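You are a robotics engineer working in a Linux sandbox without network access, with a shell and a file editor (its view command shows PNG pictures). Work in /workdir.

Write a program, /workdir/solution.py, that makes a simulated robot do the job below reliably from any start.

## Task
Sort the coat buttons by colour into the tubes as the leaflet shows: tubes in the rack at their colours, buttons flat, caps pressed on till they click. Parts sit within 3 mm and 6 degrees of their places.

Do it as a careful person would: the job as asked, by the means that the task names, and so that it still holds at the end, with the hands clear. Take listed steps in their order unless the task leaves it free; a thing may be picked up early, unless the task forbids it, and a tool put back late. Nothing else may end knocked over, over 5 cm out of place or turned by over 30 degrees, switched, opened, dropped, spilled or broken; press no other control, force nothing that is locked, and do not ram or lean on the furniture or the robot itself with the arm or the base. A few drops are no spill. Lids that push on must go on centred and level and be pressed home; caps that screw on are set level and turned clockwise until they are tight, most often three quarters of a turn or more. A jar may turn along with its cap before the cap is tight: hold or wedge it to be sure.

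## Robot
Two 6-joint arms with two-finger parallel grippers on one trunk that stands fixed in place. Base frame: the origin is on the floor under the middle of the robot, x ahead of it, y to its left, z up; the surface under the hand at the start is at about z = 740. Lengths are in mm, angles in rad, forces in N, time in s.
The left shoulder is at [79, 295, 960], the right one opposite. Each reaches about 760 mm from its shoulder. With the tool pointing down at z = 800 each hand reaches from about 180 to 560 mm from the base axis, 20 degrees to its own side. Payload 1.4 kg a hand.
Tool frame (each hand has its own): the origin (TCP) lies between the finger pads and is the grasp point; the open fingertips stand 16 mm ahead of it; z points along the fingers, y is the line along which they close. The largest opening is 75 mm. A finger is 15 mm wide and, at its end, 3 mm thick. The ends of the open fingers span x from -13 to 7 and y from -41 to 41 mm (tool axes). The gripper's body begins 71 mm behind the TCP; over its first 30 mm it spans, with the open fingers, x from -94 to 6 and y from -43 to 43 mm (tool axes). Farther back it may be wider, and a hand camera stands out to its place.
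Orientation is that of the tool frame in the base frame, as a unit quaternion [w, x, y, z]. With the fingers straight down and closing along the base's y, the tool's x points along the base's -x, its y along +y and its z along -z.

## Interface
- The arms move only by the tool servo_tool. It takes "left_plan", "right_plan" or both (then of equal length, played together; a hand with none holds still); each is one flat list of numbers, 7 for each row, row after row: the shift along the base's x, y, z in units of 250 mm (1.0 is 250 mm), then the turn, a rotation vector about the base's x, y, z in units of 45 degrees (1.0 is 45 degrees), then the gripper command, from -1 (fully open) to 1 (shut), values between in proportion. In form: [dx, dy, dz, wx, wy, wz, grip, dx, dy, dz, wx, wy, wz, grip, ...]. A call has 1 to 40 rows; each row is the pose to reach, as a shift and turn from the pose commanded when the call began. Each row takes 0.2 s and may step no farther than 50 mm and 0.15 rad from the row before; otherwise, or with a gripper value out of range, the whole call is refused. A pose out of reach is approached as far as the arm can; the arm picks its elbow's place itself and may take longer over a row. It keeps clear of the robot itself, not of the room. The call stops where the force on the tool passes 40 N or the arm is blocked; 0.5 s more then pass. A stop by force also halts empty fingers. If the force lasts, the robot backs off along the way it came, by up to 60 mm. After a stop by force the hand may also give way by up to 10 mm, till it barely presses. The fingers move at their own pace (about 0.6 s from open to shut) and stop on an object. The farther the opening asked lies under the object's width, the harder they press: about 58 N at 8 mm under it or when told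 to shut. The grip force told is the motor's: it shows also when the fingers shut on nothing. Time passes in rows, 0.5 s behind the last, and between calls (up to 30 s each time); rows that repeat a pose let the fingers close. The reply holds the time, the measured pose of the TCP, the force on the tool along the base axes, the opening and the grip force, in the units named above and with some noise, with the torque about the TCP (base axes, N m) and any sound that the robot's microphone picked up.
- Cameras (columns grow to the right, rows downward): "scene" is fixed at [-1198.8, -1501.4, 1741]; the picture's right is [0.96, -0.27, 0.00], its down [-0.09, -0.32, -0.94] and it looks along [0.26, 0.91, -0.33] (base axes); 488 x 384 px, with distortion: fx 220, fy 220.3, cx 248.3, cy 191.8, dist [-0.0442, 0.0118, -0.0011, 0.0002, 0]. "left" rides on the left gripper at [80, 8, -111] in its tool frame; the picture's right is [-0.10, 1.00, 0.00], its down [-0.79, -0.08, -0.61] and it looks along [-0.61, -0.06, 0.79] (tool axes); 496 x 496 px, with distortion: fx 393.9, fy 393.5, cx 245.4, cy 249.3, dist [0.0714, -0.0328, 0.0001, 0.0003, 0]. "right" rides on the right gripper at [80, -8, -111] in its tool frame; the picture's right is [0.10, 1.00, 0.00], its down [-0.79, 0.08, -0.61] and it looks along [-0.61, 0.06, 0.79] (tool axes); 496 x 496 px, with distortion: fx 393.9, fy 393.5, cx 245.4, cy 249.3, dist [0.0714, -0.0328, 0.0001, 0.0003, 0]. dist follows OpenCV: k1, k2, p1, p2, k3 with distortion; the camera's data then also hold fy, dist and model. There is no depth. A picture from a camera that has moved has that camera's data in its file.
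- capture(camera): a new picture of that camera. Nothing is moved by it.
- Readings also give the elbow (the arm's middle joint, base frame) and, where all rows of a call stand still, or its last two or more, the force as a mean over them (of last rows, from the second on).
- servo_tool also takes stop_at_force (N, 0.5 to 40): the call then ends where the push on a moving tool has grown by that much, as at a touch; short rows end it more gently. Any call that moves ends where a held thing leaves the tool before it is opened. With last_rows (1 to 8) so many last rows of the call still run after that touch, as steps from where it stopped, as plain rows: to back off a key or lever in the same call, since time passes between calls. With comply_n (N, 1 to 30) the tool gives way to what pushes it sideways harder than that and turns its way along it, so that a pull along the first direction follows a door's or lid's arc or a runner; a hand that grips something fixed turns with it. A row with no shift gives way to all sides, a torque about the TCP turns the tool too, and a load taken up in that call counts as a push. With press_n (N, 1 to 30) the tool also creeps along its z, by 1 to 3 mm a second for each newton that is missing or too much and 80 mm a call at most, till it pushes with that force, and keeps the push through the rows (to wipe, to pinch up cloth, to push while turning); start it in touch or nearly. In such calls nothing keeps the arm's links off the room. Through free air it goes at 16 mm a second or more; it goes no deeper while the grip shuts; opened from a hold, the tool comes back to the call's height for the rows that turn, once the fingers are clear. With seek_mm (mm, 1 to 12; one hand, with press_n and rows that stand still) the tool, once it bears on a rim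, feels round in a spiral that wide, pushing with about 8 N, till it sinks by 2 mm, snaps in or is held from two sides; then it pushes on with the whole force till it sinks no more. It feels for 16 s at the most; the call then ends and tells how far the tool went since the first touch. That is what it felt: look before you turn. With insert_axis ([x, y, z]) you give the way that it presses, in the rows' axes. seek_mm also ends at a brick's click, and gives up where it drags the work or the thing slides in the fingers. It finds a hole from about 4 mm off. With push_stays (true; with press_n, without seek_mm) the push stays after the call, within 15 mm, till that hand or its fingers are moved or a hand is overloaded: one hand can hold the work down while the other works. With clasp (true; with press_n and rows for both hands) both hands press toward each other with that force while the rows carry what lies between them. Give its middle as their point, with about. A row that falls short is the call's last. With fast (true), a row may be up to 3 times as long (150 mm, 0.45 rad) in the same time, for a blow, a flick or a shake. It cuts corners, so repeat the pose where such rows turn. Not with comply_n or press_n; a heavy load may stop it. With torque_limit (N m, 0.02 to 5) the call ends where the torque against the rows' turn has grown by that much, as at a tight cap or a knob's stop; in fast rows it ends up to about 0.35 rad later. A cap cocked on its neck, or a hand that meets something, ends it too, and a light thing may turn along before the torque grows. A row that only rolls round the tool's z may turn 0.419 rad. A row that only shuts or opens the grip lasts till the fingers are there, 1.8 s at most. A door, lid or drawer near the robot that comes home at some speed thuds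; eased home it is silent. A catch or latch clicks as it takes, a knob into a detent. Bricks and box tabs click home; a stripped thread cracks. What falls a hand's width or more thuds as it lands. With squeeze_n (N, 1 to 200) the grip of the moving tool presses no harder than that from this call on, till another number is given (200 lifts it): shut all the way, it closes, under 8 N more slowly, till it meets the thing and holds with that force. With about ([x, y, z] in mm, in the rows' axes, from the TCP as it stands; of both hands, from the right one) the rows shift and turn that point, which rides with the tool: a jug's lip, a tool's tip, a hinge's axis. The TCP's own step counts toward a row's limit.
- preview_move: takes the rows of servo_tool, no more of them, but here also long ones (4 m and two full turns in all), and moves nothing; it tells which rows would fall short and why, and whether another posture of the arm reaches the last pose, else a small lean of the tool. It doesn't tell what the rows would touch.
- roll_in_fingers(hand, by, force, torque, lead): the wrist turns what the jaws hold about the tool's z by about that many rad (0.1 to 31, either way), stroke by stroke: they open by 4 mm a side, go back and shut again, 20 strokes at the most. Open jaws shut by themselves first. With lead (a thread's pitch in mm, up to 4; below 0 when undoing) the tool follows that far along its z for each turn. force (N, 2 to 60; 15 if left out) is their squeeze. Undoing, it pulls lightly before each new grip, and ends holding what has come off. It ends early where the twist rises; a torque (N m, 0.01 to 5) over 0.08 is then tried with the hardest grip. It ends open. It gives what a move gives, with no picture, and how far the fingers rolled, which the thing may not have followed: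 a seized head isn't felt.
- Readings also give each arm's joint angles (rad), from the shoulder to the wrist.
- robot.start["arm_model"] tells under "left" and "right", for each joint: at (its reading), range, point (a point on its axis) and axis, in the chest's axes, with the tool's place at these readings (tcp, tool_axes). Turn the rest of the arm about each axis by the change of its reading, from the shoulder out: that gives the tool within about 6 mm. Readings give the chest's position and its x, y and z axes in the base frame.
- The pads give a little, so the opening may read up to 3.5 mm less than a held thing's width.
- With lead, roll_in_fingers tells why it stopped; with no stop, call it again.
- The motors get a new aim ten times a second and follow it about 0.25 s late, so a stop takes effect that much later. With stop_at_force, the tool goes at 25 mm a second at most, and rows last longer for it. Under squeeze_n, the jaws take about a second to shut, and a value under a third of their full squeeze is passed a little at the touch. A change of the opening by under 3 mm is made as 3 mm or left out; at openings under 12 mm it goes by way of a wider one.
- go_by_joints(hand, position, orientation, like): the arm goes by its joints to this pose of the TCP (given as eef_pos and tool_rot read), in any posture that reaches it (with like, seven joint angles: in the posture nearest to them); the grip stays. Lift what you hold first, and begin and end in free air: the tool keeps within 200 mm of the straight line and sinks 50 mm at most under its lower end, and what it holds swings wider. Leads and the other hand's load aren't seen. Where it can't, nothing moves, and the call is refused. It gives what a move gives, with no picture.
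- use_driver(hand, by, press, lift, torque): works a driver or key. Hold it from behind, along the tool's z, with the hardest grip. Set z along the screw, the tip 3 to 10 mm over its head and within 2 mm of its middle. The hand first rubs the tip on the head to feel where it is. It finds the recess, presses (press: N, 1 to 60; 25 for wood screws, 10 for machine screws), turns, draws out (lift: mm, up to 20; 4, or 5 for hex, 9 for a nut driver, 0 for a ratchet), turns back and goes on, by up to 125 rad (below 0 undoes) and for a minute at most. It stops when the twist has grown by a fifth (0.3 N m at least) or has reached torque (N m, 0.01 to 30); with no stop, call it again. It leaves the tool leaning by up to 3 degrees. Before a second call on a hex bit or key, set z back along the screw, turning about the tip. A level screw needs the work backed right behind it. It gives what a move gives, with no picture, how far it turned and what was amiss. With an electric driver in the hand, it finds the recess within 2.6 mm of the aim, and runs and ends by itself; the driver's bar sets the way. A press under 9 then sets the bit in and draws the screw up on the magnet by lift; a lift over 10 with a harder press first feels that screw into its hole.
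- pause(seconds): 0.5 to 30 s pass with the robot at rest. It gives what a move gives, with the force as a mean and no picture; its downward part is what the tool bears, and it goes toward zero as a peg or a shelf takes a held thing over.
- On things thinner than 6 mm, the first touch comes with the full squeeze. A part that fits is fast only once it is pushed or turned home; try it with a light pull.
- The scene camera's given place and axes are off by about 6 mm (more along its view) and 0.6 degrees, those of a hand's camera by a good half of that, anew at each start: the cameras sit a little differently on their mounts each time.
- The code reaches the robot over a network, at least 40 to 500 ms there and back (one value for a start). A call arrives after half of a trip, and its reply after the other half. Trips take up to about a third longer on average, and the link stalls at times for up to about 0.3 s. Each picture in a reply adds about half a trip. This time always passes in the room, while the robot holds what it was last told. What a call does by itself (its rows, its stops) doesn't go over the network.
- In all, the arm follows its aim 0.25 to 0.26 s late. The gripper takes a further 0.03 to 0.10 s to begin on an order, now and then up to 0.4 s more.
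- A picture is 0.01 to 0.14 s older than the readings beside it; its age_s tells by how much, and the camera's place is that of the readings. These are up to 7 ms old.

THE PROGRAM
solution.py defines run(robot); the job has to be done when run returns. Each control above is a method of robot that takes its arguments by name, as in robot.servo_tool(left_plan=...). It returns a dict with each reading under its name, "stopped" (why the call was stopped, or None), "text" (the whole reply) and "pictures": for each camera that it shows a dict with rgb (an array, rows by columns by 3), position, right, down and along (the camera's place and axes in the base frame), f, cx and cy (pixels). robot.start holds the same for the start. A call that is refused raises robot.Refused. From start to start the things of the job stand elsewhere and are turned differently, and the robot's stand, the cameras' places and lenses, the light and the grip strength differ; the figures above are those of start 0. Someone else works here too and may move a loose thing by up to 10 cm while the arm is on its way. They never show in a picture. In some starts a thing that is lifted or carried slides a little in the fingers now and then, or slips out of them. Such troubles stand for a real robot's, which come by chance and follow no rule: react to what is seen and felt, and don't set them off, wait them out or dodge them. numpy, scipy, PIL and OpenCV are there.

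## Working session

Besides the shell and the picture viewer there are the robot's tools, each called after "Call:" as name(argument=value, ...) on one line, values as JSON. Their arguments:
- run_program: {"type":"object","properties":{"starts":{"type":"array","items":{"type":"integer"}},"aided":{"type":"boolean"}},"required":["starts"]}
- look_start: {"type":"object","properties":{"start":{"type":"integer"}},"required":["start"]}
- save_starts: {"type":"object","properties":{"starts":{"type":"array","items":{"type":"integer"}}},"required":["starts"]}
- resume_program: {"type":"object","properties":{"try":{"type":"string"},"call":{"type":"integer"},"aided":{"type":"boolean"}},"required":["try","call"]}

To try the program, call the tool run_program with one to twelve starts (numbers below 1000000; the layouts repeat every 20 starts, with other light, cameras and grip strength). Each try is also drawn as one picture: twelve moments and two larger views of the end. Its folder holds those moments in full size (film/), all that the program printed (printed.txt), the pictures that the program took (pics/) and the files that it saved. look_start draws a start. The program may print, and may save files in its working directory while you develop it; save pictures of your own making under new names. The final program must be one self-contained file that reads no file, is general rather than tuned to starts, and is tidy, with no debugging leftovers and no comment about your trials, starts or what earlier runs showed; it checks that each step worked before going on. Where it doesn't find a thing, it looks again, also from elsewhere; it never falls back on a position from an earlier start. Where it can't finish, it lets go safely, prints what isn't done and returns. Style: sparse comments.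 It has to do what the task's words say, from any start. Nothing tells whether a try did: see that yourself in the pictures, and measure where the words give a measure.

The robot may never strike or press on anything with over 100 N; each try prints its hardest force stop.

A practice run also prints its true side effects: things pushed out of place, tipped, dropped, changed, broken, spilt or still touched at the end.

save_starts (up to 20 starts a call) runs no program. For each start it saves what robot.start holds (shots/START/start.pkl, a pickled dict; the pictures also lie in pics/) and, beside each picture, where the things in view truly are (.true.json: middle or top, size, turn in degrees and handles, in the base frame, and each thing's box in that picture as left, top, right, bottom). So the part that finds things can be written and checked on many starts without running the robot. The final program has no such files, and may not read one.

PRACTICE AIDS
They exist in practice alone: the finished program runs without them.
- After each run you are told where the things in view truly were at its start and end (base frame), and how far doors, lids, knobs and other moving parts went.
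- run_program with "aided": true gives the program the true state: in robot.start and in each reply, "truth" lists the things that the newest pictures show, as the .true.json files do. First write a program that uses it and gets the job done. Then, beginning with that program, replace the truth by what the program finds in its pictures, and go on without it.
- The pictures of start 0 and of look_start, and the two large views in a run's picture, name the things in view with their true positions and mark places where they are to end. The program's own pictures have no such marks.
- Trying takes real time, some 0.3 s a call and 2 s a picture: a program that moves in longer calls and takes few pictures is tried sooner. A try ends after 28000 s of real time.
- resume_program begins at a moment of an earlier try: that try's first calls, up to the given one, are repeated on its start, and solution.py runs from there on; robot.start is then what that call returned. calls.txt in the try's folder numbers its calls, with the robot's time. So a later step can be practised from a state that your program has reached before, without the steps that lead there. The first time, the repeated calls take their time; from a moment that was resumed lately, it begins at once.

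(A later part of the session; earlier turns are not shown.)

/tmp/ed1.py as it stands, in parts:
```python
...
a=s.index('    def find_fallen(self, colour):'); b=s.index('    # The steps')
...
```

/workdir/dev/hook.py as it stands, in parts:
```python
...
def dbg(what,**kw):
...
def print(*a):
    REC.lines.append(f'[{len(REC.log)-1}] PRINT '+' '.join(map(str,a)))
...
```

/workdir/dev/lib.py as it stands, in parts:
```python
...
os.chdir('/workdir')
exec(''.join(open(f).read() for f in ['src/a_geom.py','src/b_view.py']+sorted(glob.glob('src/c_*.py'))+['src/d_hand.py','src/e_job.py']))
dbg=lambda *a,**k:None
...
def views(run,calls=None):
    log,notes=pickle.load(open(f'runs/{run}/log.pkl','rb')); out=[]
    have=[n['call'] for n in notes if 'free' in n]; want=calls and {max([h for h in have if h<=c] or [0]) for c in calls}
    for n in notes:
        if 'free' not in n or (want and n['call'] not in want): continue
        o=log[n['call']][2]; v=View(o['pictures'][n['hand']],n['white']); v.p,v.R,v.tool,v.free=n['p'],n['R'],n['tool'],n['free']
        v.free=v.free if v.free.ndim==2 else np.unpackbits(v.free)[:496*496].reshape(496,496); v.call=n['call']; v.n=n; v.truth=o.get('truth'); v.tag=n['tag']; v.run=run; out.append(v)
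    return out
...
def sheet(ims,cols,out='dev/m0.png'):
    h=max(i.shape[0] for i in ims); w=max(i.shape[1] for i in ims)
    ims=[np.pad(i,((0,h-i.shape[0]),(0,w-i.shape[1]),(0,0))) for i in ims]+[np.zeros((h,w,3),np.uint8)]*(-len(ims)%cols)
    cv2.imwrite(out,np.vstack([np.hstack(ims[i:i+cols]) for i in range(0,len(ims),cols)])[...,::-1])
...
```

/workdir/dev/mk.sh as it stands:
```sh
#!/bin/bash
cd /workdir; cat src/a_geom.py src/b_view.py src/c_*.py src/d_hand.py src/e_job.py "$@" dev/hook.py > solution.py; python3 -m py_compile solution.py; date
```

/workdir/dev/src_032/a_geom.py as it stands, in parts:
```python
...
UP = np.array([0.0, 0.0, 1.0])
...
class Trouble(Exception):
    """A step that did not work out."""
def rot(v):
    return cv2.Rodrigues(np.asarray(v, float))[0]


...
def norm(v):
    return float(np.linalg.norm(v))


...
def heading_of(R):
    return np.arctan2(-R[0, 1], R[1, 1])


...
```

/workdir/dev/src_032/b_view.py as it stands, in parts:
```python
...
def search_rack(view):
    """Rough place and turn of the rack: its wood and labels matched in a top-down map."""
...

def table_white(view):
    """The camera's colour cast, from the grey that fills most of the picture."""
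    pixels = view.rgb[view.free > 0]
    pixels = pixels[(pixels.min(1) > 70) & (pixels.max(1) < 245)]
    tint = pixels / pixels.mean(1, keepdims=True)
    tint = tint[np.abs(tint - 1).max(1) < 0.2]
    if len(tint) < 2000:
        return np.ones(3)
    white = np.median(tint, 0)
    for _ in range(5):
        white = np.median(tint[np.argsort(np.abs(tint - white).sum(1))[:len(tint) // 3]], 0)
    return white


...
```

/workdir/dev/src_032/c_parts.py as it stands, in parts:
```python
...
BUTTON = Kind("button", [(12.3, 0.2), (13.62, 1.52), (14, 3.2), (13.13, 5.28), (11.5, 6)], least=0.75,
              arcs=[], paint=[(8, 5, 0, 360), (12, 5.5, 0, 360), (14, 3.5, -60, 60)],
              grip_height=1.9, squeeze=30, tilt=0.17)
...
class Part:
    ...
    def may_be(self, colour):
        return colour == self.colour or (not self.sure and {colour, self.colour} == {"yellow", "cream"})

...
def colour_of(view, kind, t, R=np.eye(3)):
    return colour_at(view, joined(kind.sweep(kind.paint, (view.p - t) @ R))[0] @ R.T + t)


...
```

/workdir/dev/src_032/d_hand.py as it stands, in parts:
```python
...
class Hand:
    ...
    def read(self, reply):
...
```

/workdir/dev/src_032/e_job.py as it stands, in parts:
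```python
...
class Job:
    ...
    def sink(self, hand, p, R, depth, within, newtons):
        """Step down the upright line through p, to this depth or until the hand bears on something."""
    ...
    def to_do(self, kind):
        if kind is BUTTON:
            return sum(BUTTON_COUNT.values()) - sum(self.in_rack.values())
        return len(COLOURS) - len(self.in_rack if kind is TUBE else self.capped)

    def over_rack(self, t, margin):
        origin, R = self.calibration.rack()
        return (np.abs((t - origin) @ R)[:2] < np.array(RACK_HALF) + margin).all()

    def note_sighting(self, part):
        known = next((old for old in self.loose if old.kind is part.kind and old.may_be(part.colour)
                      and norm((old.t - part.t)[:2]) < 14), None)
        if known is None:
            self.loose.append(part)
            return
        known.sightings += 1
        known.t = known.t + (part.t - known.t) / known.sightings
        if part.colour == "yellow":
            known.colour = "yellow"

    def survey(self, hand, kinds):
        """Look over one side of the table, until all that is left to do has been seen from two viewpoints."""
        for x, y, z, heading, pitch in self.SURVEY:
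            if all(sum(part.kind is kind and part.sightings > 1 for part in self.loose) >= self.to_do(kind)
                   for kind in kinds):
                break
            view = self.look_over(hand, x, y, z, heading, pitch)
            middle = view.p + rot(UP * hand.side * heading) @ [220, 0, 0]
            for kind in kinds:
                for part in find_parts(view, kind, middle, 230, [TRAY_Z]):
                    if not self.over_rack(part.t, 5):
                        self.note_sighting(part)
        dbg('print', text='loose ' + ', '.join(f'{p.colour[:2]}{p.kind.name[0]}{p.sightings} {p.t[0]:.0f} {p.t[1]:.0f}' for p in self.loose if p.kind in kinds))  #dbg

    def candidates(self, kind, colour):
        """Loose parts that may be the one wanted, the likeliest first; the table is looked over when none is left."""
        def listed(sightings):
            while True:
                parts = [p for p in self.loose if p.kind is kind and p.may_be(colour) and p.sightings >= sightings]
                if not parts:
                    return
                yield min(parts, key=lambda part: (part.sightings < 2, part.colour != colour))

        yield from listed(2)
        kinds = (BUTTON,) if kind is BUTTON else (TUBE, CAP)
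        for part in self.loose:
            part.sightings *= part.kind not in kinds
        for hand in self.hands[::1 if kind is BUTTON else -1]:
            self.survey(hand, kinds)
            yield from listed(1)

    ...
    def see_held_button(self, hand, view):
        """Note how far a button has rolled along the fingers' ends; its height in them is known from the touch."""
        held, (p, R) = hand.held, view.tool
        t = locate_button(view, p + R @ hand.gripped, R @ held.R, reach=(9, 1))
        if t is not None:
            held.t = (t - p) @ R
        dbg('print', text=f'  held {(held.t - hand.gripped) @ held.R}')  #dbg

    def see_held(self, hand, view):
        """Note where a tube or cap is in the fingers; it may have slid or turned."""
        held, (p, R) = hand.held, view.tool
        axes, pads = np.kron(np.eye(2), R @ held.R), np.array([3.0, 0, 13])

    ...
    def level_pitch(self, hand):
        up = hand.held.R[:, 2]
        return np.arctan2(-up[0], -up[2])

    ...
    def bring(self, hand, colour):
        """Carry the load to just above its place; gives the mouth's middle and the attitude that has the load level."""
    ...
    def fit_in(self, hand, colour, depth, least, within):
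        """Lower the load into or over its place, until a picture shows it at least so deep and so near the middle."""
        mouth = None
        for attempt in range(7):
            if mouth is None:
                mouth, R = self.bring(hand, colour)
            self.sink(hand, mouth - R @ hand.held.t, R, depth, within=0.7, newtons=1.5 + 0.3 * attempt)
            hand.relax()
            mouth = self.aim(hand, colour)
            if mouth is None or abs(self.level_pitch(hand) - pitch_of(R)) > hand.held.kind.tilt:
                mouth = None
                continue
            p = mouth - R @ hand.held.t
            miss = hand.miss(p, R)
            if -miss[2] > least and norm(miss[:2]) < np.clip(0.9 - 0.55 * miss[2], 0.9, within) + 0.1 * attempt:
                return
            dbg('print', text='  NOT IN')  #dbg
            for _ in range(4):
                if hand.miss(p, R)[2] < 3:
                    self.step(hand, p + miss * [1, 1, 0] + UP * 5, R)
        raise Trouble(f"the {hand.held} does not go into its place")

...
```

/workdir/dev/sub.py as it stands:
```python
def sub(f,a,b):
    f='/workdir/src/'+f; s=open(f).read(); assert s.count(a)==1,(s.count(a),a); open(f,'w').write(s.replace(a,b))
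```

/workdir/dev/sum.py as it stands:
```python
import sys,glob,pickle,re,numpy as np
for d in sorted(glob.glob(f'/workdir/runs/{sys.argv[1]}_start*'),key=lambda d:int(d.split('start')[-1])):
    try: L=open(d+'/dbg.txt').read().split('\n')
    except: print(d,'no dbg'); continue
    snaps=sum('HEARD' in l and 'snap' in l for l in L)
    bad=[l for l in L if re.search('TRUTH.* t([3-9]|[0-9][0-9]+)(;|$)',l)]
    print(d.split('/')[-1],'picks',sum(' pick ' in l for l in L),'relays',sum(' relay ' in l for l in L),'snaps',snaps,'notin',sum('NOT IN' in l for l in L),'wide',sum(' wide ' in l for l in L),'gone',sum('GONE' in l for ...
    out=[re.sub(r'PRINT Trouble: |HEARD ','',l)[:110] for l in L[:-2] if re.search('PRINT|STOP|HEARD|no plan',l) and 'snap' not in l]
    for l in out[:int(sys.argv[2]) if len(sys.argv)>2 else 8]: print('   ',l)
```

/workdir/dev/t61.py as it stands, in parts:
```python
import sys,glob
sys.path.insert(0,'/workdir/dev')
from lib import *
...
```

```bash
cd /workdir && cat > dev/notin.py <<'EOF'
import glob,re,numpy as np,sys
np.set_printoptions(suppress=True,precision=2,linewidth=200)
pairs=[];first=[];N=[]
for f in sorted(sum([glob.glob(f'/workdir/runs/{r}_start*/dbg.txt') for r in sys.argv[1:]],[])):
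    L=open(f).read().split('\n'); seq=[]; kind=None; pitch=0
    def flush():
        if seq and kind=='button':
            first.append((pitch,*seq[0])); N.append((pitch,len(seq)))
            pairs.extend((*a,*b) for a,b in zip(seq,seq[1:]))
    sunk=False
    for l in L:
        m=re.search(r'pick \w+ (\w+) \w+ pitch (-?\d+)',l)
        if m: flush(); seq=[]; kind=m[1]; pitch=int(m[2]); sunk=False
        if '  sink' in l: sunk=True
        if 'grip miss' in l: sunk=False
        m=re.search(r'aim off \[(.*)\]',l)
        if m and sunk: seq.append([float(a) for a in m[1].split()]); sunk=False
    flush()
P=np.array(pairs);F=np.array(first);N=np.array(N)
print(len(P),'corr x',np.corrcoef(P[:,0],P[:,3])[0,1],'slope',np.polyfit(P[:,0],P[:,3],1),'corr y',np.corrcoef(P[:,1],P[:,4])[0,1],np.polyfit(P[:,1],P[:,4],1))
for lo,hi in((-20,8),(8,16),(16,24),(24,32),(32,60)):
    k=(F[:,0]>=lo)&(F[:,0]<hi)
    if k.any(): print(lo,hi,k.sum(),'mean',F[k,1:].mean(0),'sd',F[k,1:].std(0),'tries',N[k,1].mean().round(2),N[k,1].max())
EOF
python3 dev/notin.py 027 028 033
```

```text
142 corr x 0.45497049751589796 slope [0.37 0.27] corr y 0.023035640723973863 [0.02 0.09]
-20 8 96 mean [-0.58 -0.03 -2.02] sd [1.   0.58 0.83] tries 1.28 4
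8 16 33 mean [-0.66 -0.08 -1.39] sd [1.16 0.7  0.57] tries 1.48 3
16 24 46 mean [ 0.61 -0.3  -0.68] sd [2.02 0.72 0.99] tries 2.24 7
24 32 29 mean [ 1.31 -0.29 -0.8 ] sd [1.41 0.62 0.68] tries 2.45 7
```

```bash
cd /workdir && python3 - <<'EOF'
import sys; sys.path.insert(0,'/workdir/dev')
from sub import sub
sub('e_job.py','''        if t is not None:
            held.t = (t - p) @ R
        dbg('print', text=f'  held {(held.t - hand.gripped) @ held.R}')  #dbg
''','''        if t is not None:
            held.t = (t - p) @ R
            colour = colour_of(view, BUTTON, t, R @ held.R)
            if colour and not held.may_be(colour):
                held.colour = colour
                raise Trouble(f"the fingers took a {colour} button that lay under the one wanted")
        dbg('print', text=f'  held {(held.t - hand.gripped) @ held.R}')  #dbg
''')
sub('e_job.py','''        mouth = None
        for attempt in range(7):
            if mouth is None:
                mouth, R = self.bring(hand, colour)
            self.sink(hand, mouth - R @ hand.held.t, R, depth, within=0.7, newtons=1.5 + 0.3 * attempt)
''','''        mouth = None
        # Leaning fingers that come to rest on a tube's rim slide ahead on it.
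        drift = np.clip(5 * (self.level_pitch(hand) - 0.27), 0, 1.2) * (hand.held.kind is BUTTON)
        for attempt in range(7):
            if mouth is None:
                mouth, R = self.bring(hand, colour)
            ahead = rot(UP * heading_of(R))[:, 0]
            self.sink(hand, mouth - drift * ahead - R @ hand.held.t, R, depth, within=0.7, newtons=1.5 + 0.3 * attempt)
''')
sub('e_job.py','''            dbg('print', text='  NOT IN')  #dbg
''','''            dbg('print', text='  NOT IN')  #dbg
            drift = np.clip(drift + 0.3 * np.clip(miss @ ahead, -2, 2), -1.2, 2)
''')
sub('e_job.py','''    def survey(self, hand, kinds):
        """Look over one side of the table, until all that is left to do has been seen from two viewpoints."""
        for x, y, z, heading, pitch in self.SURVEY:
            if all(sum(part.kind is kind and part.sightings > 1 for part in self.loose) >= self.to_do(kind)
                   for kind in kinds):
                break
''','''    def survey(self, hand, kinds, wanted):
        """Look over one side of the table, until all that is left to do has been seen from two viewpoints."""
        for x, y, z, heading, pitch in self.SURVEY:
            seen = [part for part in self.loose if part.sightings > 1]
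            if any(map(wanted, seen)) and all(sum(part.kind is kind for part in seen) >= self.to_do(kind) for kind in kinds):
                break
''')
sub('e_job.py','''                    if not self.over_rack(part.t, 5):
                        self.note_sighting(part)
''','''                    if self.in_reach(part.t) and not self.over_rack(part.t, 5):
                        self.note_sighting(part)
''')
sub('e_job.py','''    def note_sighting(self, part):''','''    def in_reach(self, t):
        return any(norm((t - hand.chain.shoulder)[:2]) < 630 for hand in self.hands)

    def note_sighting(self, part):''')
sub('e_job.py','''        def listed(sightings):
            while True:
                parts = [p for p in self.loose if p.kind is kind and p.may_be(colour) and p.sightings >= sightings]
''','''        def wanted(part):
            return part.kind is kind and part.may_be(colour)

        def listed(sightings):
            while True:
                parts = [part for part in self.loose if wanted(part) and part.sightings >= sightings]
''')
sub('e_job.py','''            self.survey(hand, kinds)
''','''            self.survey(hand, kinds, wanted)
''')
EOF
grep -n "def put_button" -A 16 src/e_job.py
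```

```text
676:    def put_button(self, colour):
677-        hand = self.pick(BUTTON, colour, self.hole(colour) + UP * TUBE.height)
678-        try:
679-            self.fit_in(hand, colour, depth=4, least=-1.5, within=1.7)
680-        except Trouble:
681-            if hand.held or not self.has_landed(hand, colour, range(1, 4)):
682-                raise
683-        else:
684-            self.let_go(hand)
685-            landed = self.has_landed(hand, colour, range(4))
686-            if landed is False:
687-                raise Trouble(f"a {colour} button did not land in its tube")
688-            if landed is None:
689-                self.doubts.append(f"a {colour} button was not seen lying flat in its tube")
690-        self.in_rack[colour] += 1
691-
692-    def put_cap(self, colour):
```

```bash
cd /workdir && cat > dev/final.py <<'EOF'
import re,ast,sys,collections
src='\n'.join(open(f'/workdir/src/{f}.py').read().strip('\n')+'\n\n' for f in ('a_geom','b_view','c_parts','d_hand','e_job'))
src='\n'.join(l for l in src.split('\n') if not l.rstrip().endswith('#dbg')).rstrip('\n')+'\n'
src=re.sub(r'\n{4,}','\n\n\n',src)
assert 'dbg' not in src and 'REC.' not in src
tree=ast.parse(src)
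words=collections.Counter(re.findall(r'\w+',src))
names=set()
for n in ast.walk(tree):
    if isinstance(n,(ast.FunctionDef,ast.ClassDef)): names.add(n.name)
    if isinstance(n,ast.Name) and isinstance(n.ctx,ast.Store): names.add(n.id)
loads={n.attr for n in ast.walk(tree) if isinstance(n,ast.Attribute) and isinstance(n.ctx,ast.Load)}
print('once:',[n for n in names if words[n]==1])
print('attrs never read:',{n.attr for n in ast.walk(tree) if isinstance(n,ast.Attribute) and isinstance(n.ctx,ast.Store)}-loads)
for f in ast.walk(tree):
    if isinstance(f,ast.FunctionDef):
        st={n.id for n in ast.walk(f) if isinstance(n,ast.Name) and isinstance(n.ctx,ast.Store)}|{a.arg for a in f.args.args}
        ld={n.id for n in ast.walk(f) if isinstance(n,ast.Name) and isinstance(n.ctx,ast.Load)}
        if st-ld-{'_','self'}: print('unused in',f.name,st-ld-{'_','self'})
print('lines',src.count('\n'),'long',[i+1 for i,l in enumerate(src.split('\n')) if len(l)>120])
open(sys.argv[1] if len(sys.argv)>1 else '/workdir/solution.py','w').write(src)
EOF
python3 dev/final.py /tmp/final.py; dev/mk.sh
```

```text
once: ['sunk', '__str__']
attrs never read: {'force', 'cov', 'right', 'uv', 'visible'}
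unused in press_cap {'sunk'}
lines 1665 long [1115, 1201, 1287, 1353, 1528]
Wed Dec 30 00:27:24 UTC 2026
```

Call:
run_program(starts=[40,41,42,46,50,53,57,58], aided=true)

```text
start 40: the program ran to its end; ended at 1326 s after 1333 calls; force stops 0; side effects: none; picture: runs/034_start40/film.png
truly, at the start (base frame, mm): tube rack middle [520.0, 23.0, 752.0], turned -86.0 degrees; coat button middle [419.0, 356.0, 747.0], turned -37.0 degrees; coat button middle [505.0, 300.0, 747.0], turned -88.0 degrees; coat button middle [359.0, 248.0, 747.0], turned -89.0 degrees; yellow-banded tube middle [374.0, -247.0, 763.0], turned -91.0 degrees; coat button middle [389.0, 301.0, 747.0], turned -50.0 degrees; coat button middle [477.0, 243.0, 747.0], turned -10.0 degrees; pink-banded tube middle [590.0, -252.0, 763.0], turned -91.0 degrees; coat button middle [365.0, 359.0, 747.0], turned -36.0 degrees; coat button middle [446.0, 302.0, 747.0], turned -46.0 degrees; coat button middle [530.0, 243.0, 747.0], turned -47.0 degrees; coat button middle [481.0, 357.0, 747.0], turned -70.0 degrees; coat button middle [418.0, 243.0, 747.0], turned -91.0 degrees; tube cap middle [444.0, -320.0, 751.0], turned -91.0 degrees; tube cap middle [588.0, -323.0, 751.0], turned -91.0 degrees; tube cap middle [372.0, -318.0, 751.0], turned -91.0 degrees
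truly, at the end (base frame, mm): tube rack middle [521.0, 23.0, 752.0], turned -86.0 degrees; blue-banded tube middle [520.0, 122.0, 771.0], turned -16.0 degrees; coat button middle [521.0, 122.0, 765.0], turned -106.0 degrees; yellow-banded tube middle [525.0, 56.0, 771.0], turned -63.0 degrees; coat button middle [524.0, 57.0, 771.0], turned -83.0 degrees; coat button middle [525.0, 55.0, 759.0], turned -79.0 degrees; pink-banded tube middle [530.0, -9.0, 771.0], turned -64.0 degrees; coat button middle [529.0, -10.0, 771.0], turned -86.0 degrees; tube cap middle [520.0, 122.0, 788.0], turned -7.0 degrees; tube cap middle [525.0, 56.0, 788.0], turned -42.0 degrees; tube cap middle [530.0, -9.0, 788.0], turned -56.0 degrees; coat button tray middle [449.0, 301.0, 746.0], turned -92.0 degrees; tube tray middle [481.0, -285.0, 746.0], turned -91.0 degrees

start 41: the program ran to its end; ended at 1344 s after 1024 calls; force stops 0; side effects: none; picture: runs/034_start41/film.png
truly, at the start (base frame, mm): tube rack middle [380.0, 105.0, 752.0], turned 67.0 degrees; blue-banded tube middle [462.0, -172.0, 763.0], turned -108.0 degrees; coat button middle [357.0, 449.0, 747.0], turned -33.0 degrees; coat button middle [447.0, 399.0, 747.0], turned -84.0 degrees; coat button middle [305.0, 337.0, 747.0], turned -85.0 degrees; yellow-banded tube middle [325.0, -128.0, 763.0], turned -108.0 degrees; coat button middle [477.0, 458.0, 747.0], turned -42.0 degrees; coat button middle [332.0, 392.0, 747.0], turned -46.0 degrees; coat button middle [424.0, 340.0, 747.0], turned -5.0 degrees; coat button middle [303.0, 448.0, 747.0], turned -31.0 degrees; coat button middle [388.0, 397.0, 747.0], turned -42.0 degrees; coat button middle [477.0, 345.0,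 747.0], turned -43.0 degrees; cream-banded tube middle [393.0, -150.0, 763.0], turned -108.0 degrees; coat button middle [419.0, 454.0, 747.0], turned -66.0 degrees; coat button middle [365.0, 336.0, 747.0], turned -87.0 degrees; tube cap middle [372.0, -218.0, 751.0], turned -108.0 degrees
truly, at the end (base frame, mm): tube rack middle [380.0, 105.0, 752.0], turned 67.0 degrees; blue-banded tube middle [335.0, 16.0, 771.0], turned -76.0 degrees; yellow-banded tube middle [361.0, 77.0, 771.0], turned -88.0 degrees; pink-banded tube middle [387.0, 137.0, 771.0], turned -65.0 degrees; cream-banded tube middle [412.0, 199.0, 771.0], turned -69.0 degrees; tube cap middle [335.0, 16.0, 788.0], turned -72.0 degrees; tube cap middle [361.0, 77.0, 788.0], turned -60.0 degrees; tube cap middle [387.0, 137.0, 788.0], turned -73.0 degrees; tube cap middle [412.0, 199.0, 788.0], turned -22.0 degrees; coat button tray middle [390.0, 396.0, 746.0], turned -88.0 degrees; leaflet middle [654.0, 175.0, 873.0], turned -90.0 degrees; tube tray middle [417.0, -195.0, 746.0], turned -108.0 degrees

start 42: the program ran to its end; ended at 84 s after 66 calls; force stops 0; side effects: none; picture: runs/034_start42/film.png
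truly, at the start (base frame, mm): tube rack middle [507.0, 105.0, 752.0], turned -24.0 degrees; blue-banded tube middle [557.0, -127.0, 763.0], turned -73.0 degrees; coat button middle [432.0, 399.0, 747.0], turned -5.0 degrees; coat button middle [535.0, 397.0, 747.0], turned -56.0 degrees; coat button middle [438.0, 276.0, 747.0], turned -57.0 degrees; yellow-banded tube middle [419.0, -169.0, 763.0], turned -73.0 degrees; coat button middle [533.0, 463.0, 747.0], turned -14.0 degrees; coat button middle [436.0, 337.0, 747.0], turned -18.0 degrees; coat button middle [384.0, 373.0, 747.0], turned -4.0 degrees; coat button middle [586.0, 362.0, 747.0], turned -16.0 degrees; cream-banded tube middle [488.0, -148.0, 763.0], turned -73.0 degrees; coat button middle [484.0, 432.0, 747.0], turned -38.0 degrees; tube cap middle [509.0, -216.0, 751.0], turned -73.0 degrees; tube cap middle [440.0, -237.0, 751.0], turned -73.0 degrees; tube tray middle [533.0, -172.0, 746.0], turned -73.0 degrees; coat button tray middle [485.0, 367.0, 746.0], turned -60.0 degrees
truly, at the end (base frame, mm): tube rack middle [507.0, 105.0, 752.0], turned -24.0 degrees; blue-banded tube middle [557.0, -127.0, 763.0], turned -73.0 degrees; coat button middle [438.0, 276.0, 747.0], turned -57.0 degrees; yellow-banded tube middle [419.0, -169.0, 763.0], turned -73.0 degrees; pink-banded tube middle [626.0, -106.0, 763.0], turned -73.0 degrees; cream-banded tube middle [488.0, -148.0, 763.0], turned -73.0 degrees; tube cap middle [509.0, -216.0, 751.0], turned -73.0 degrees; tube cap middle [647.0, -174.0, 751.0], turned -73.0 degrees; tube cap middle [578.0, -195.0, 751.0], turned -73.0 degrees; coat button tray middle [485.0, 367.0, 746.0], turned -60.0 degrees

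start 46: the program ran to its end; ended at 1215 s after 1107 calls; force stops 0; side effects: none; picture: runs/034_start46/film.png
truly, at the start (base frame, mm): tube rack middle [380.0, -101.0, 752.0], turned -27.0 degrees; blue-banded tube middle [564.0, -367.0, 763.0], turned -106.0 degrees; coat button middle [395.0, 235.0, 747.0], turned -55.0 degrees; coat button middle [460.0, 156.0, 747.0], turned -106.0 degrees; coat button middle [305.0, 151.0, 747.0], turned -107.0 degrees; yellow-banded tube middle [425.0, -328.0, 763.0], turned -106.0 degrees; coat button middle [350.0, 192.0, 747.0], turned -68.0 degrees; coat button middle [416.0, 110.0, 747.0], turned -27.0 degrees; pink-banded tube middle [633.0, -386.0, 763.0], turned -106.0 degrees; coat button middle [345.0, 255.0, 747.0], turned -53.0 degrees; coat button middle [405.0, 175.0, 747.0], turned -64.0 degrees; coat button middle [467.0, 94.0, 747.0], turned -65.0 degrees; cream-banded tube middle [495.0, -347.0, 763.0], turned -106.0 degrees; coat button middle [454.0, 217.0, 747.0], turned -88.0 degrees; coat button middle [360.0, 128.0, 747.0], turned -109.0 degrees; tube cap middle [476.0, -416.0, 751.0], turned -106.0 degrees
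truly, at the end (base frame, mm): tube rack middle [380.0, -101.0, 752.0], turned -27.0 degrees; blue-banded tube middle [295.0, -51.0, 771.0], turned -53.0 degrees; coat button middle [294.0, -52.0, 765.0], turned -105.0 degrees; yellow-banded tube middle [353.0, -81.0, 771.0], turned -66.0 degrees; coat button middle [352.0, -81.0, 765.0], turned -115.0 degrees; coat button middle [352.0, -81.0, 759.0], turned -100.0 degrees; coat button middle [352.0, -80.0, 771.0], turned -52.0 degrees; pink-banded tube middle [413.0, -111.0, 771.0], turned -74.0 degrees; tube cap middle [295.0, -51.0, 788.0], turned -45.0 degrees; tube cap middle [353.0, -81.0, 788.0], turned -55.0 degrees; tube cap middle [413.0, -111.0, 788.0], turned -63.0 degrees; coat button tray middle [405.0, 173.0, 746.0], turned -110.0 degrees; tube tray middle [520.0, -392.0, 746.0], turned -106.0 degrees

start 50: the program ran to its end; ended at 2014 s after 1399 calls; force stops 0; side effects: none; picture: runs/034_start50/film.png
truly, at the start (base frame, mm): tube rack middle [539.0, 46.0, 752.0], turned -73.0 degrees; coat button middle [455.0, 370.0, 747.0], turned -32.0 degrees; coat button middle [546.0, 323.0, 747.0], turned -83.0 degrees; coat button middle [405.0, 257.0, 747.0], turned -83.0 degrees; yellow-banded tube middle [444.0, -205.0, 763.0], turned -81.0 degrees; coat button middle [431.0, 313.0, 747.0], turned -45.0 degrees; coat button middle [524.0, 263.0, 747.0], turned -4.0 degrees; pink-banded tube middle [657.0, -172.0, 763.0], turned -81.0 degrees; coat button middle [401.0, 368.0, 747.0], turned -30.0 degrees; coat button middle [487.0, 319.0, 747.0], turned -40.0 degrees; coat button middle [577.0, 268.0, 747.0], turned -42.0 degrees; coat button middle [516.0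, 377.0, 747.0], turned -64.0 degrees; coat button middle [465.0, 257.0, 747.0], turned -86.0 degrees; tube cap middle [526.0, -264.0, 751.0], turned -81.0 degrees; tube cap middle [454.0, -275.0, 751.0], turned -81.0 degrees; coat button tray middle [489.0, 318.0, 746.0], turned -87.0 degrees
truly, at the end (base frame, mm): tube rack middle [539.0, 45.0, 752.0], turned -73.0 degrees; blue-banded tube middle [516.0, 142.0, 771.0], turned -19.0 degrees; coat button middle [517.0, 141.0, 765.0], turned -107.0 degrees; yellow-banded tube middle [536.0, 79.0, 771.0], turned -29.0 degrees; coat button middle [535.0, 78.0, 759.0], turned -81.0 degrees; coat button middle [537.0, 80.0, 765.0], turned -29.0 degrees; pink-banded tube middle [555.0, 15.0, 771.0], turned -61.0 degrees; coat button middle [555.0, 14.0, 771.0], turned -73.0 degrees; coat button middle [556.0, 16.0, 765.0], turned -106.0 degrees; coat button middle [555.0, 17.0, 759.0], turned -82.0 degrees; tube cap middle [516.0, 142.0, 788.0], turned -11.0 degrees; tube cap middle [536.0, 79.0, 788.0], turned -46.0 degrees; tube cap middle [555.0, 15.0, 788.0], turned -50.0 degrees; coat button tray middle [499.0, 317.0, 746.0], turned -87.0 degrees

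start 53: the program ran to its end; ended at 1336 s after 1223 calls; force stops 0; side effects: none; picture: runs/034_start53/film.png
truly, at the start (base frame, mm): tube rack middle [445.0, -32.0, 752.0], turned 139.0 degrees; blue-banded tube middle [450.0, -328.0, 763.0], turned -115.0 degrees; coat button middle [372.0, 297.0, 747.0], turned -49.0 degrees; coat button middle [446.0, 224.0, 747.0], turned -100.0 degrees; coat button middle [292.0, 203.0, 747.0], turned -101.0 degrees; yellow-banded tube middle [319.0, -267.0, 763.0], turned -115.0 degrees; coat button middle [490.0, 273.0, 747.0], turned -58.0 degrees; coat button middle [332.0, 249.0, 747.0], turned -62.0 degrees; coat button middle [407.0, 174.0, 747.0], turned -21.0 degrees; pink-banded tube middle [515.0, -358.0, 763.0], turned -115.0 degrees; coat button middle [320.0, 311.0, 747.0], turned -47.0 degrees; coat button middle [388.0, 238.0, 747.0], turned -58.0 degrees; coat button middle [459.0, 164.0, 747.0], turned -59.0 degrees; cream-banded tube middle [385.0, -297.0, 763.0], turned -115.0 degrees; coat button middle [433.0, 285.0, 747.0], turned -82.0 degrees; coat button middle [349.0, 186.0, 747.0], turned -103.0 degrees
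truly, at the end (base frame, mm): tube rack middle [445.0, -33.0, 752.0], turned 139.0 degrees; blue-banded tube middle [516.0, -102.0, 771.0], turned -85.0 degrees; yellow-banded tube middle [466.0, -59.0, 771.0], turned -91.0 degrees; coat button middle [466.0, -58.0, 765.0], turned -87.0 degrees; coat button middle [465.0, -59.0, 771.0], turned -54.0 degrees; pink-banded tube middle [416.0, -16.0, 771.0], turned -71.0 degrees; coat button middle [417.0, -17.0, 765.0], turned -99.0 degrees; cream-banded tube middle [367.0, 27.0, 771.0], turned -67.0 degrees; tube cap middle [516.0, -102.0, 788.0], turned -79.0 degrees; tube cap middle [466.0, -59.0, 788.0], turned -68.0 degrees; tube cap middle [416.0, -16.0, 788.0], turned -86.0 degrees; tube cap middle [367.0, 27.0, 788.0], turned -53.0 degrees; coat button tray middle [395.0, 238.0, 746.0], turned -104.0 degrees; tube tray middle [402.0, -345.0, 746.0], turned -115.0 degrees

start 57: the program ran to its end; ended at 1425 s after 1330 calls; force stops 0; side effects: none; picture: runs/034_start57/film.png
truly, at the start (base frame, mm): tube rack middle [509.0, 59.0, 752.0], turned 107.0 degrees; coat button middle [406.0, 387.0, 747.0], turned -32.0 degrees; coat button middle [356.0, 274.0, 747.0], turned -84.0 degrees; yellow-banded tube middle [429.0, -172.0, 763.0], turned -93.0 degrees; coat button middle [525.0, 399.0, 747.0], turned -40.0 degrees; coat button middle [382.0, 330.0, 747.0], turned -45.0 degrees; coat button middle [475.0, 280.0, 747.0], turned -4.0 degrees; coat button middle [352.0, 385.0, 747.0], turned -30.0 degrees; coat button middle [438.0, 336.0, 747.0], turned -41.0 degrees; coat button middle [528.0, 285.0, 747.0], turned -42.0 degrees; cream-banded tube middle [501.0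, -175.0, 763.0], turned -93.0 degrees; coat button middle [468.0, 394.0, 747.0], turned -65.0 degrees; coat button middle [416.0, 274.0, 747.0], turned -86.0 degrees; tube cap middle [642.0, -253.0, 751.0], turned -93.0 degrees; tube cap middle [426.0, -243.0, 751.0], turned -93.0 degrees; tube cap middle [570.0, -250.0, 751.0], turned -93.0 degrees
truly, at the end (base frame, mm): tube rack middle [509.0, 59.0, 752.0], turned 107.0 degrees; yellow-banded tube middle [514.0, 25.0, 771.0], turned -80.0 degrees; coat button middle [513.0, 25.0, 765.0], turned -79.0 degrees; pink-banded tube middle [494.0, 89.0, 771.0], turned -61.0 degrees; coat button middle [494.0, 89.0, 765.0], turned -71.0 degrees; coat button middle [493.0, 88.0, 759.0], turned -65.0 degrees; cream-banded tube middle [475.0, 151.0, 771.0], turned -26.0 degrees; coat button middle [476.0, 151.0, 765.0], turned -136.0 degrees; coat button middle [474.0, 151.0, 759.0], turned -102.0 degrees; tube cap middle [514.0, 25.0, 788.0], turned -62.0 degrees; tube cap middle [494.0, 89.0, 788.0], turned -59.0 degrees; tube cap middle [475.0, 151.0, 788.0], turned -13.0 degrees; coat button tray middle [451.0, 339.0, 746.0], turned -87.0 degrees

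start 58: the program ran to its end; ended at 1451 s after 1272 calls; force stops 0; side effects: none; picture: runs/034_start58/film.png
truly, at the start (base frame, mm): tube rack middle [485.0, -85.0, 752.0], turned -139.0 degrees; blue-banded tube middle [497.0, -357.0, 763.0], turned -112.0 degrees; coat button middle [426.0, 220.0, 747.0], turned -38.0 degrees; coat button middle [511.0, 162.0, 747.0], turned -89.0 degrees; coat button middle [364.0, 113.0, 747.0], turned -90.0 degrees; yellow-banded tube middle [364.0, -303.0, 763.0], turned -112.0 degrees; coat button middle [545.0, 217.0, 747.0], turned -47.0 degrees; coat button middle [395.0, 165.0, 747.0], turned -51.0 degrees; coat button middle [482.0, 105.0, 747.0], turned -11.0 degrees; pink-banded tube middle [564.0, -384.0, 763.0], turned -112.0 degrees; coat button middle [372.0, 224.0, 747.0], turned -37.0 degrees; coat button middle [452.0, 165.0, 747.0], turned -47.0 degrees; coat button middle [535.0, 104.0, 747.0], turned -49.0 degrees; cream-banded tube middle [430.0, -330.0, 763.0], turned -112.0 degrees; coat button middle [488.0, 219.0, 747.0], turned -71.0 degrees; coat button middle [423.0, 106.0, 747.0], turned -92.0 degrees
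truly, at the end (base frame, mm): tube rack middle [485.0, -85.0, 752.0], turned -139.0 degrees; blue-banded tube middle [565.0, -25.0, 771.0], turned -75.0 degrees; coat button middle [564.0, -25.0, 771.0], turned -123.0 degrees; coat button middle [564.0, -24.0, 759.0], turned -111.0 degrees; yellow-banded tube middle [514.0, -68.0, 771.0], turned -86.0 degrees; coat button middle [514.0, -68.0, 759.0], turned -81.0 degrees; coat button middle [515.0, -66.0, 771.0], turned -28.0 degrees; cream-banded tube middle [414.0, -154.0, 771.0], turned -85.0 degrees; coat button middle [415.0, -155.0, 765.0], turned -124.0 degrees; coat button middle [414.0, -154.0, 759.0], turned -127.0 degrees; tube cap middle [565.0, -25.0, 788.0], turned -67.0 degrees; tube cap middle [514.0, -68.0, 788.0], turned -67.0 degrees; tube cap middle [414.0, -154.0, 788.0], turned -72.0 degrees; coat button tray middle [461.0, 162.0, 746.0], turned -93.0 degrees; tube tray middle [450.0, -377.0, 746.0], turned -112.0 degrees
```

```bash
cd /workdir; python3 dev/sum.py 034 10; cut -c1-220 runs/034_start42/dbg.txt | head -40; python3 dev/notin.py 034
```

```text
034_start40 picks 23 relays 4 snaps 4 notin 7 wide 5 gone 0 tilted 0 [1333] PRINT Done.
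034_start41 picks 23 relays 1 snaps 4 notin 0 wide 3 gone 3 tilted 0 [1024] PRINT Done.
034_start42 picks 0 relays 0 snaps 0 notin 0 wide 0 gone 0 tilted 0 [66] PRINT Not done: the blue tube is not in the rack; the yellow tube is not in the rack; the pink tube is not in the rack; the c
    [44] the rack is not to be seen
    [54] the rack is not to be seen
    [62] the rack is not to be seen
034_start46 picks 21 relays 1 snaps 4 notin 0 wide 7 gone 0 tilted 0 [1107] PRINT Done.
    [669] the fingers did not get hold of the pink button
034_start50 picks 25 relays 5 snaps 4 notin 4 wide 10 gone 0 tilted 0 [1399] PRINT Done.
    [756] STOP stopped in row 4 (left hand): the held thing left the tool; the commanded pose is now the measured 
    [758] the fingers did not get hold of the pink button
034_start53 picks 22 relays 2 snaps 4 notin 6 wide 3 gone 1 tilted 0 [1223] PRINT Done.
034_start57 picks 26 relays 2 snaps 4 notin 5 wide 5 gone 1 tilted 1 [1330] PRINT Done.
    [461] the fingers did not get hold of the blue button
    [491] STOP stopped in row 5 (left hand): the held thing left the tool; the commanded pose is now the measured 
    [495] the blue button slipped out of the fingers
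    [536] the fingers did not get hold of the blue button
    [997] the fingers did not get hold of the cream button
034_start58 picks 20 relays 1 snaps 4 notin 7 wide 5 gone 0 tilted 4 [1272] PRINT Not done: a cream button was not seen lying flat in its tube
[9] mount [ 3.5 -0.4 -1.9] miss 0.04 n [4, 3]
[13]   rack n 407 share 0.88 dt [507.7 110.1  -1.5] dr [  1.5   0.4 -25.1]
[36] mount [ 1.6  1.4 -2.7] miss 0.00 n [4, 6]
[44] PRINT Trouble: the rack is not to be seen
[54] PRINT Trouble: the rack is not to be seen
[62] PRINT Trouble: the rack is not to be seen
[66] PRINT Not done: the blue tube is not in the rack; the yellow tube is not in the rack; the pink tube is not in the rack; the cream tube is not in the rack; the blue tube has 0 of its 3 buttons; the yellow tube has 0 
25 corr x -0.24867277466578952 slope [-0.21  0.53] corr y 0.14536926110722906 [0.13 0.06]
-20 8 24 mean [-0.32 -0.04 -1.87] sd [0.8  0.48 0.31] tries 1.12 4
8 16 14 mean [-0.24 -0.29 -1.91] sd [0.93 0.64 0.58] tries 1.14 2
16 24 27 mean [ 0.37 -0.26 -1.38] sd [1.39 0.49 0.62] tries 1.41 3
24 32 12 mean [ 0.78 -0.62 -1.01] sd [0.86 0.49 0.41] tries 1.75 4
```

```bash
cd /workdir && cat > dev/t62.py <<'EOF'
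import sys
sys.path.insert(0,'/workdir/dev')
from lib import *
V=[v for v in views('034_start42') if v.call>=10 and v.call<=46]
ims=[]
for v in V:
    s,t,yaw=search_rack(v)
    print(v.call,v.n['hand'],v.white,f'score {s:.2f}',t,np.degrees(yaw).round(), 'table_white',table_white(v))
    if v.call>34 or v.call in(11,13):
        im=np.uint8(v.rgb).copy(); cv2.putText(im,str(v.call),(5,20),0,.7,(255,0,0),2); ims.append(cv2.resize(im,(400,400)))
sheet(ims,4)
EOF
python3 dev/t62.py
```

```text
11 left [1. 1. 1.] score 0.54 [511. 109. 764.] 335.0 table_white [0.96 1.01 1.03]
13 left [0.96 1.01 1.03] score 0.77 [505. 112. 764.] 335.0 table_white [0.97 1.01 1.03]
15 left [0.96 1.01 1.03] score 0.84 [511. 100. 764.] 335.0 table_white [0.97 1.01 1.03]
17 left [0.96 1.01 1.03] score 0.69 [508. 100. 764.] 335.0 table_white [0.97 1.01 1.03]
19 left [0.96 1.01 1.03] score 0.74 [511.  97. 764.] 335.0 table_white [0.97 1.01 1.03]
22 left [0.96 1.01 1.03] score 0.64 [511.  97. 764.] 335.0 table_white [0.97 1.01 1.03]
26 right [1. 1. 1.] score 0.06 [ 646. -140.  764.] 355.0 table_white [1.05 1.02 0.93]
28 right [1. 1. 1.] score 0.04 [454. 118. 764.] 350.0 table_white [0.98 0.99 1.03]
30 right [1. 1. 1.] score 0.02 [ 220. -242.  764.] 60.0 table_white [0.98 0.99 1.03]
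32 right [1. 1. 1.] score 0.07 [622.  70. 764.] 5.0 table_white [0.98 0.99 1.03]
34 right [1. 1. 1.] score 0.02 [ 625. -221.  764.] 240.0 table_white [1.05 1.02 0.93]
36 right [1. 1. 1.] score 0.05 [664. 349. 764.] 285.0 table_white [0.98 0.99 1.03]
38 right [1. 1. 1.] score 0.08 [ 388. -248.  764.] 185.0 table_white [0.98 0.99 1.03]
40 right [0.98 0.99 1.03] score 0.09 [676.  55. 764.] 70.0 table_white [0.98 1.   1.03]
42 right [0.98 1.   1.03] score 0.04 [ 397. -179.  764.] 150.0 table_white [0.98 0.99 1.03]
44 right [0.98 0.99 1.03] score 0.02 [ 538. -176.  764.] 165.0 table_white [0.98 0.99 1.03]
46 right [0.98 0.99 1.03] score 0.08 [ 388. -248.  764.] 185.0 table_white [0.98 0.99 1.03]
```

View /workdir/dev/m0.png

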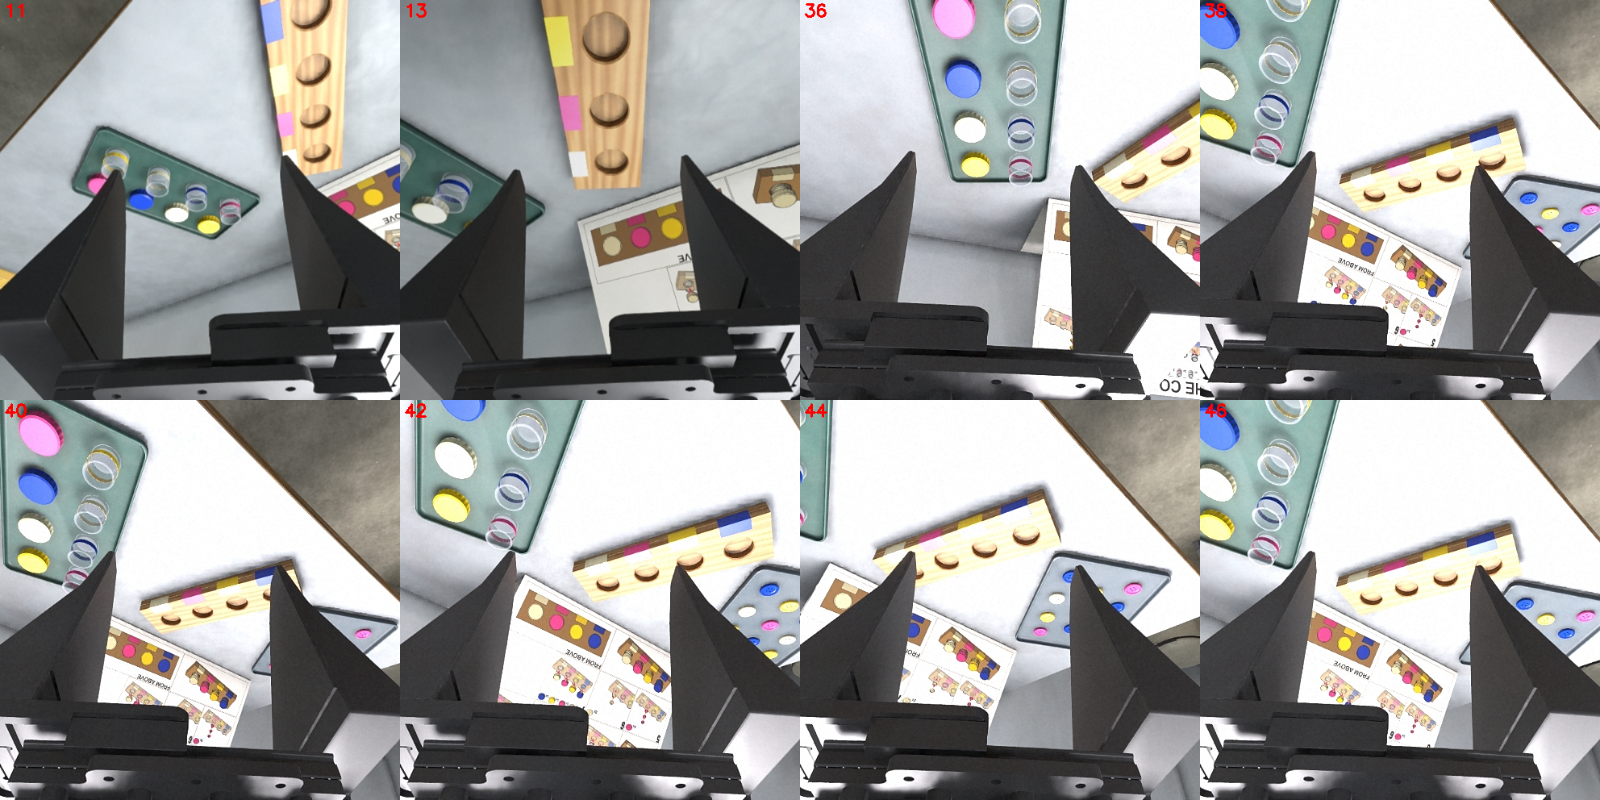

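Call:
save_starts(starts=[42,100,101,102,103,104,105,106,107,108,109,110,111,112,113,114,115,116,117,118])

```text
shots/42: start.pkl, pics/000_scene.true.json, pics/000_right.true.json, pics/000_left.true.json
shots/100: start.pkl, pics/000_scene.true.json, pics/000_right.true.json, pics/000_left.true.json
shots/101: start.pkl, pics/000_scene.true.json, pics/000_right.true.json, pics/000_left.true.json
shots/102: start.pkl, pics/000_scene.true.json, pics/000_right.true.json, pics/000_left.true.json
shots/103: start.pkl, pics/000_scene.true.json, pics/000_right.true.json, pics/000_left.true.json
shots/104: start.pkl, pics/000_scene.true.json, pics/000_right.true.json, pics/000_left.true.json
shots/105: start.pkl, pics/000_scene.true.json, pics/000_right.true.json, pics/000_left.true.json
shots/106: start.pkl, pics/000_scene.true.json, pics/000_right.true.json, pics/000_left.true.json
shots/107: start.pkl, pics/000_scene.true.json, pics/000_right.true.json, pics/000_left.true.json
shots/108: start.pkl, pics/000_scene.true.json, pics/000_right.true.json, pics/000_left.true.json
shots/109: start.pkl, pics/000_scene.true.json, pics/000_right.true.json, pics/000_left.true.json
shots/110: start.pkl, pics/000_scene.true.json, pics/000_right.true.json, pics/000_left.true.json
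shots/111: start.pkl, pics/000_scene.true.json, pics/000_right.true.json, pics/000_left.true.json
shots/112: start.pkl, pics/000_scene.true.json, pics/000_right.true.json, pics/000_left.true.json
shots/113: start.pkl, pics/000_scene.true.json, pics/000_right.true.json, pics/000_left.true.json
shots/114: start.pkl, pics/000_scene.true.json, pics/000_right.true.json, pics/000_left.true.json
shots/115: start.pkl, pics/000_scene.true.json, pics/000_right.true.json, pics/000_left.true.json
shots/116: start.pkl, pics/000_scene.true.json, pics/000_right.true.json, pics/000_left.true.json
shots/117: start.pkl, pics/000_scene.true.json, pics/000_right.true.json, pics/000_left.true.json
shots/118: start.pkl, pics/000_scene.true.json, pics/000_right.true.json, pics/000_left.true.json
```

Call:
save_starts(starts=[119,120,121,122,123,124,125,126,127,128,129,130,131,132,133,134,135,136,137,138])

```text
shots/119: start.pkl, pics/000_scene.true.json, pics/000_right.true.json, pics/000_left.true.json
shots/120: start.pkl, pics/000_scene.true.json, pics/000_right.true.json, pics/000_left.true.json
shots/121: start.pkl, pics/000_scene.true.json, pics/000_right.true.json, pics/000_left.true.json
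shots/122: start.pkl, pics/000_scene.true.json, pics/000_right.true.json, pics/000_left.true.json
shots/123: start.pkl, pics/000_scene.true.json, pics/000_right.true.json, pics/000_left.true.json
shots/124: start.pkl, pics/000_scene.true.json, pics/000_right.true.json, pics/000_left.true.json
shots/125: start.pkl, pics/000_scene.true.json, pics/000_right.true.json, pics/000_left.true.json
shots/126: start.pkl, pics/000_scene.true.json, pics/000_right.true.json, pics/000_left.true.json
shots/127: start.pkl, pics/000_scene.true.json, pics/000_right.true.json, pics/000_left.true.json
shots/128: start.pkl, pics/000_scene.true.json, pics/000_right.true.json, pics/000_left.true.json
shots/129: start.pkl, pics/000_scene.true.json, pics/000_right.true.json, pics/000_left.true.json
shots/130: start.pkl, pics/000_scene.true.json, pics/000_right.true.json, pics/000_left.true.json
shots/131: start.pkl, pics/000_scene.true.json, pics/000_right.true.json, pics/000_left.true.json
shots/132: start.pkl, pics/000_scene.true.json, pics/000_right.true.json, pics/000_left.true.json
shots/133: start.pkl, pics/000_scene.true.json, pics/000_right.true.json, pics/000_left.true.json
shots/134: start.pkl, pics/000_scene.true.json, pics/000_right.true.json, pics/000_left.true.json
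shots/135: start.pkl, pics/000_scene.true.json, pics/000_right.true.json, pics/000_left.true.json
shots/136: start.pkl, pics/000_scene.true.json, pics/000_right.true.json, pics/000_left.true.json
shots/137: start.pkl, pics/000_scene.true.json, pics/000_right.true.json, pics/000_left.true.json
shots/138: start.pkl, pics/000_scene.true.json, pics/000_right.true.json, pics/000_left.true.json
```

Call:
save_starts(starts=[139,140,141,142,143,144,145,146,147,148,149,150,151,152,153,154,155,156,157,158])

```text
shots/139: start.pkl, pics/000_scene.true.json, pics/000_right.true.json, pics/000_left.true.json
shots/140: start.pkl, pics/000_scene.true.json, pics/000_right.true.json, pics/000_left.true.json
shots/141: start.pkl, pics/000_scene.true.json, pics/000_right.true.json, pics/000_left.true.json
shots/142: start.pkl, pics/000_scene.true.json, pics/000_right.true.json, pics/000_left.true.json
shots/143: start.pkl, pics/000_scene.true.json, pics/000_right.true.json, pics/000_left.true.json
shots/144: start.pkl, pics/000_scene.true.json, pics/000_right.true.json, pics/000_left.true.json
shots/145: start.pkl, pics/000_scene.true.json, pics/000_right.true.json, pics/000_left.true.json
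shots/146: start.pkl, pics/000_scene.true.json, pics/000_right.true.json, pics/000_left.true.json
shots/147: start.pkl, pics/000_scene.true.json, pics/000_right.true.json, pics/000_left.true.json
shots/148: start.pkl, pics/000_scene.true.json, pics/000_right.true.json, pics/000_left.true.json
shots/149: start.pkl, pics/000_scene.true.json, pics/000_right.true.json, pics/000_left.true.json
shots/150: start.pkl, pics/000_scene.true.json, pics/000_right.true.json, pics/000_left.true.json
shots/151: start.pkl, pics/000_scene.true.json, pics/000_right.true.json, pics/000_left.true.json
shots/152: start.pkl, pics/000_scene.true.json, pics/000_right.true.json, pics/000_left.true.json
shots/153: start.pkl, pics/000_scene.true.json, pics/000_right.true.json, pics/000_left.true.json
shots/154: start.pkl, pics/000_scene.true.json, pics/000_right.true.json, pics/000_left.true.json
shots/155: start.pkl, pics/000_scene.true.json, pics/000_right.true.json, pics/000_left.true.json
shots/156: start.pkl, pics/000_scene.true.json, pics/000_right.true.json, pics/000_left.true.json
shots/157: start.pkl, pics/000_scene.true.json, pics/000_right.true.json, pics/000_left.true.json
shots/158: start.pkl, pics/000_scene.true.json, pics/000_right.true.json, pics/000_left.true.json
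```

Call:
save_starts(starts=[159,160,161,162,163,164,165,166,167,168,169,170,171,172,173,174,175,176,177,178])

```text
shots/159: start.pkl, pics/000_scene.true.json, pics/000_right.true.json, pics/000_left.true.json
shots/160: start.pkl, pics/000_scene.true.json, pics/000_right.true.json, pics/000_left.true.json
shots/161: start.pkl, pics/000_scene.true.json, pics/000_right.true.json, pics/000_left.true.json
shots/162: start.pkl, pics/000_scene.true.json, pics/000_right.true.json, pics/000_left.true.json
shots/163: start.pkl, pics/000_scene.true.json, pics/000_right.true.json, pics/000_left.true.json
shots/164: start.pkl, pics/000_scene.true.json, pics/000_right.true.json, pics/000_left.true.json
shots/165: start.pkl, pics/000_scene.true.json, pics/000_right.true.json, pics/000_left.true.json
shots/166: start.pkl, pics/000_scene.true.json, pics/000_right.true.json, pics/000_left.true.json
shots/167: start.pkl, pics/000_scene.true.json, pics/000_right.true.json, pics/000_left.true.json
shots/168: start.pkl, pics/000_scene.true.json, pics/000_right.true.json, pics/000_left.true.json
shots/169: start.pkl, pics/000_scene.true.json, pics/000_right.true.json, pics/000_left.true.json
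shots/170: start.pkl, pics/000_scene.true.json, pics/000_right.true.json, pics/000_left.true.json
shots/171: start.pkl, pics/000_scene.true.json, pics/000_right.true.json, pics/000_left.true.json
shots/172: start.pkl, pics/000_scene.true.json, pics/000_right.true.json, pics/000_left.true.json
shots/173: start.pkl, pics/000_scene.true.json, pics/000_right.true.json, pics/000_left.true.json
shots/174: start.pkl, pics/000_scene.true.json, pics/000_right.true.json, pics/000_left.true.json
shots/175: start.pkl, pics/000_scene.true.json, pics/000_right.true.json, pics/000_left.true.json
shots/176: start.pkl, pics/000_scene.true.json, pics/000_right.true.json, pics/000_left.true.json
shots/177: start.pkl, pics/000_scene.true.json, pics/000_right.true.json, pics/000_left.true.json
shots/178: start.pkl, pics/000_scene.true.json, pics/000_right.true.json, pics/000_left.true.json
```

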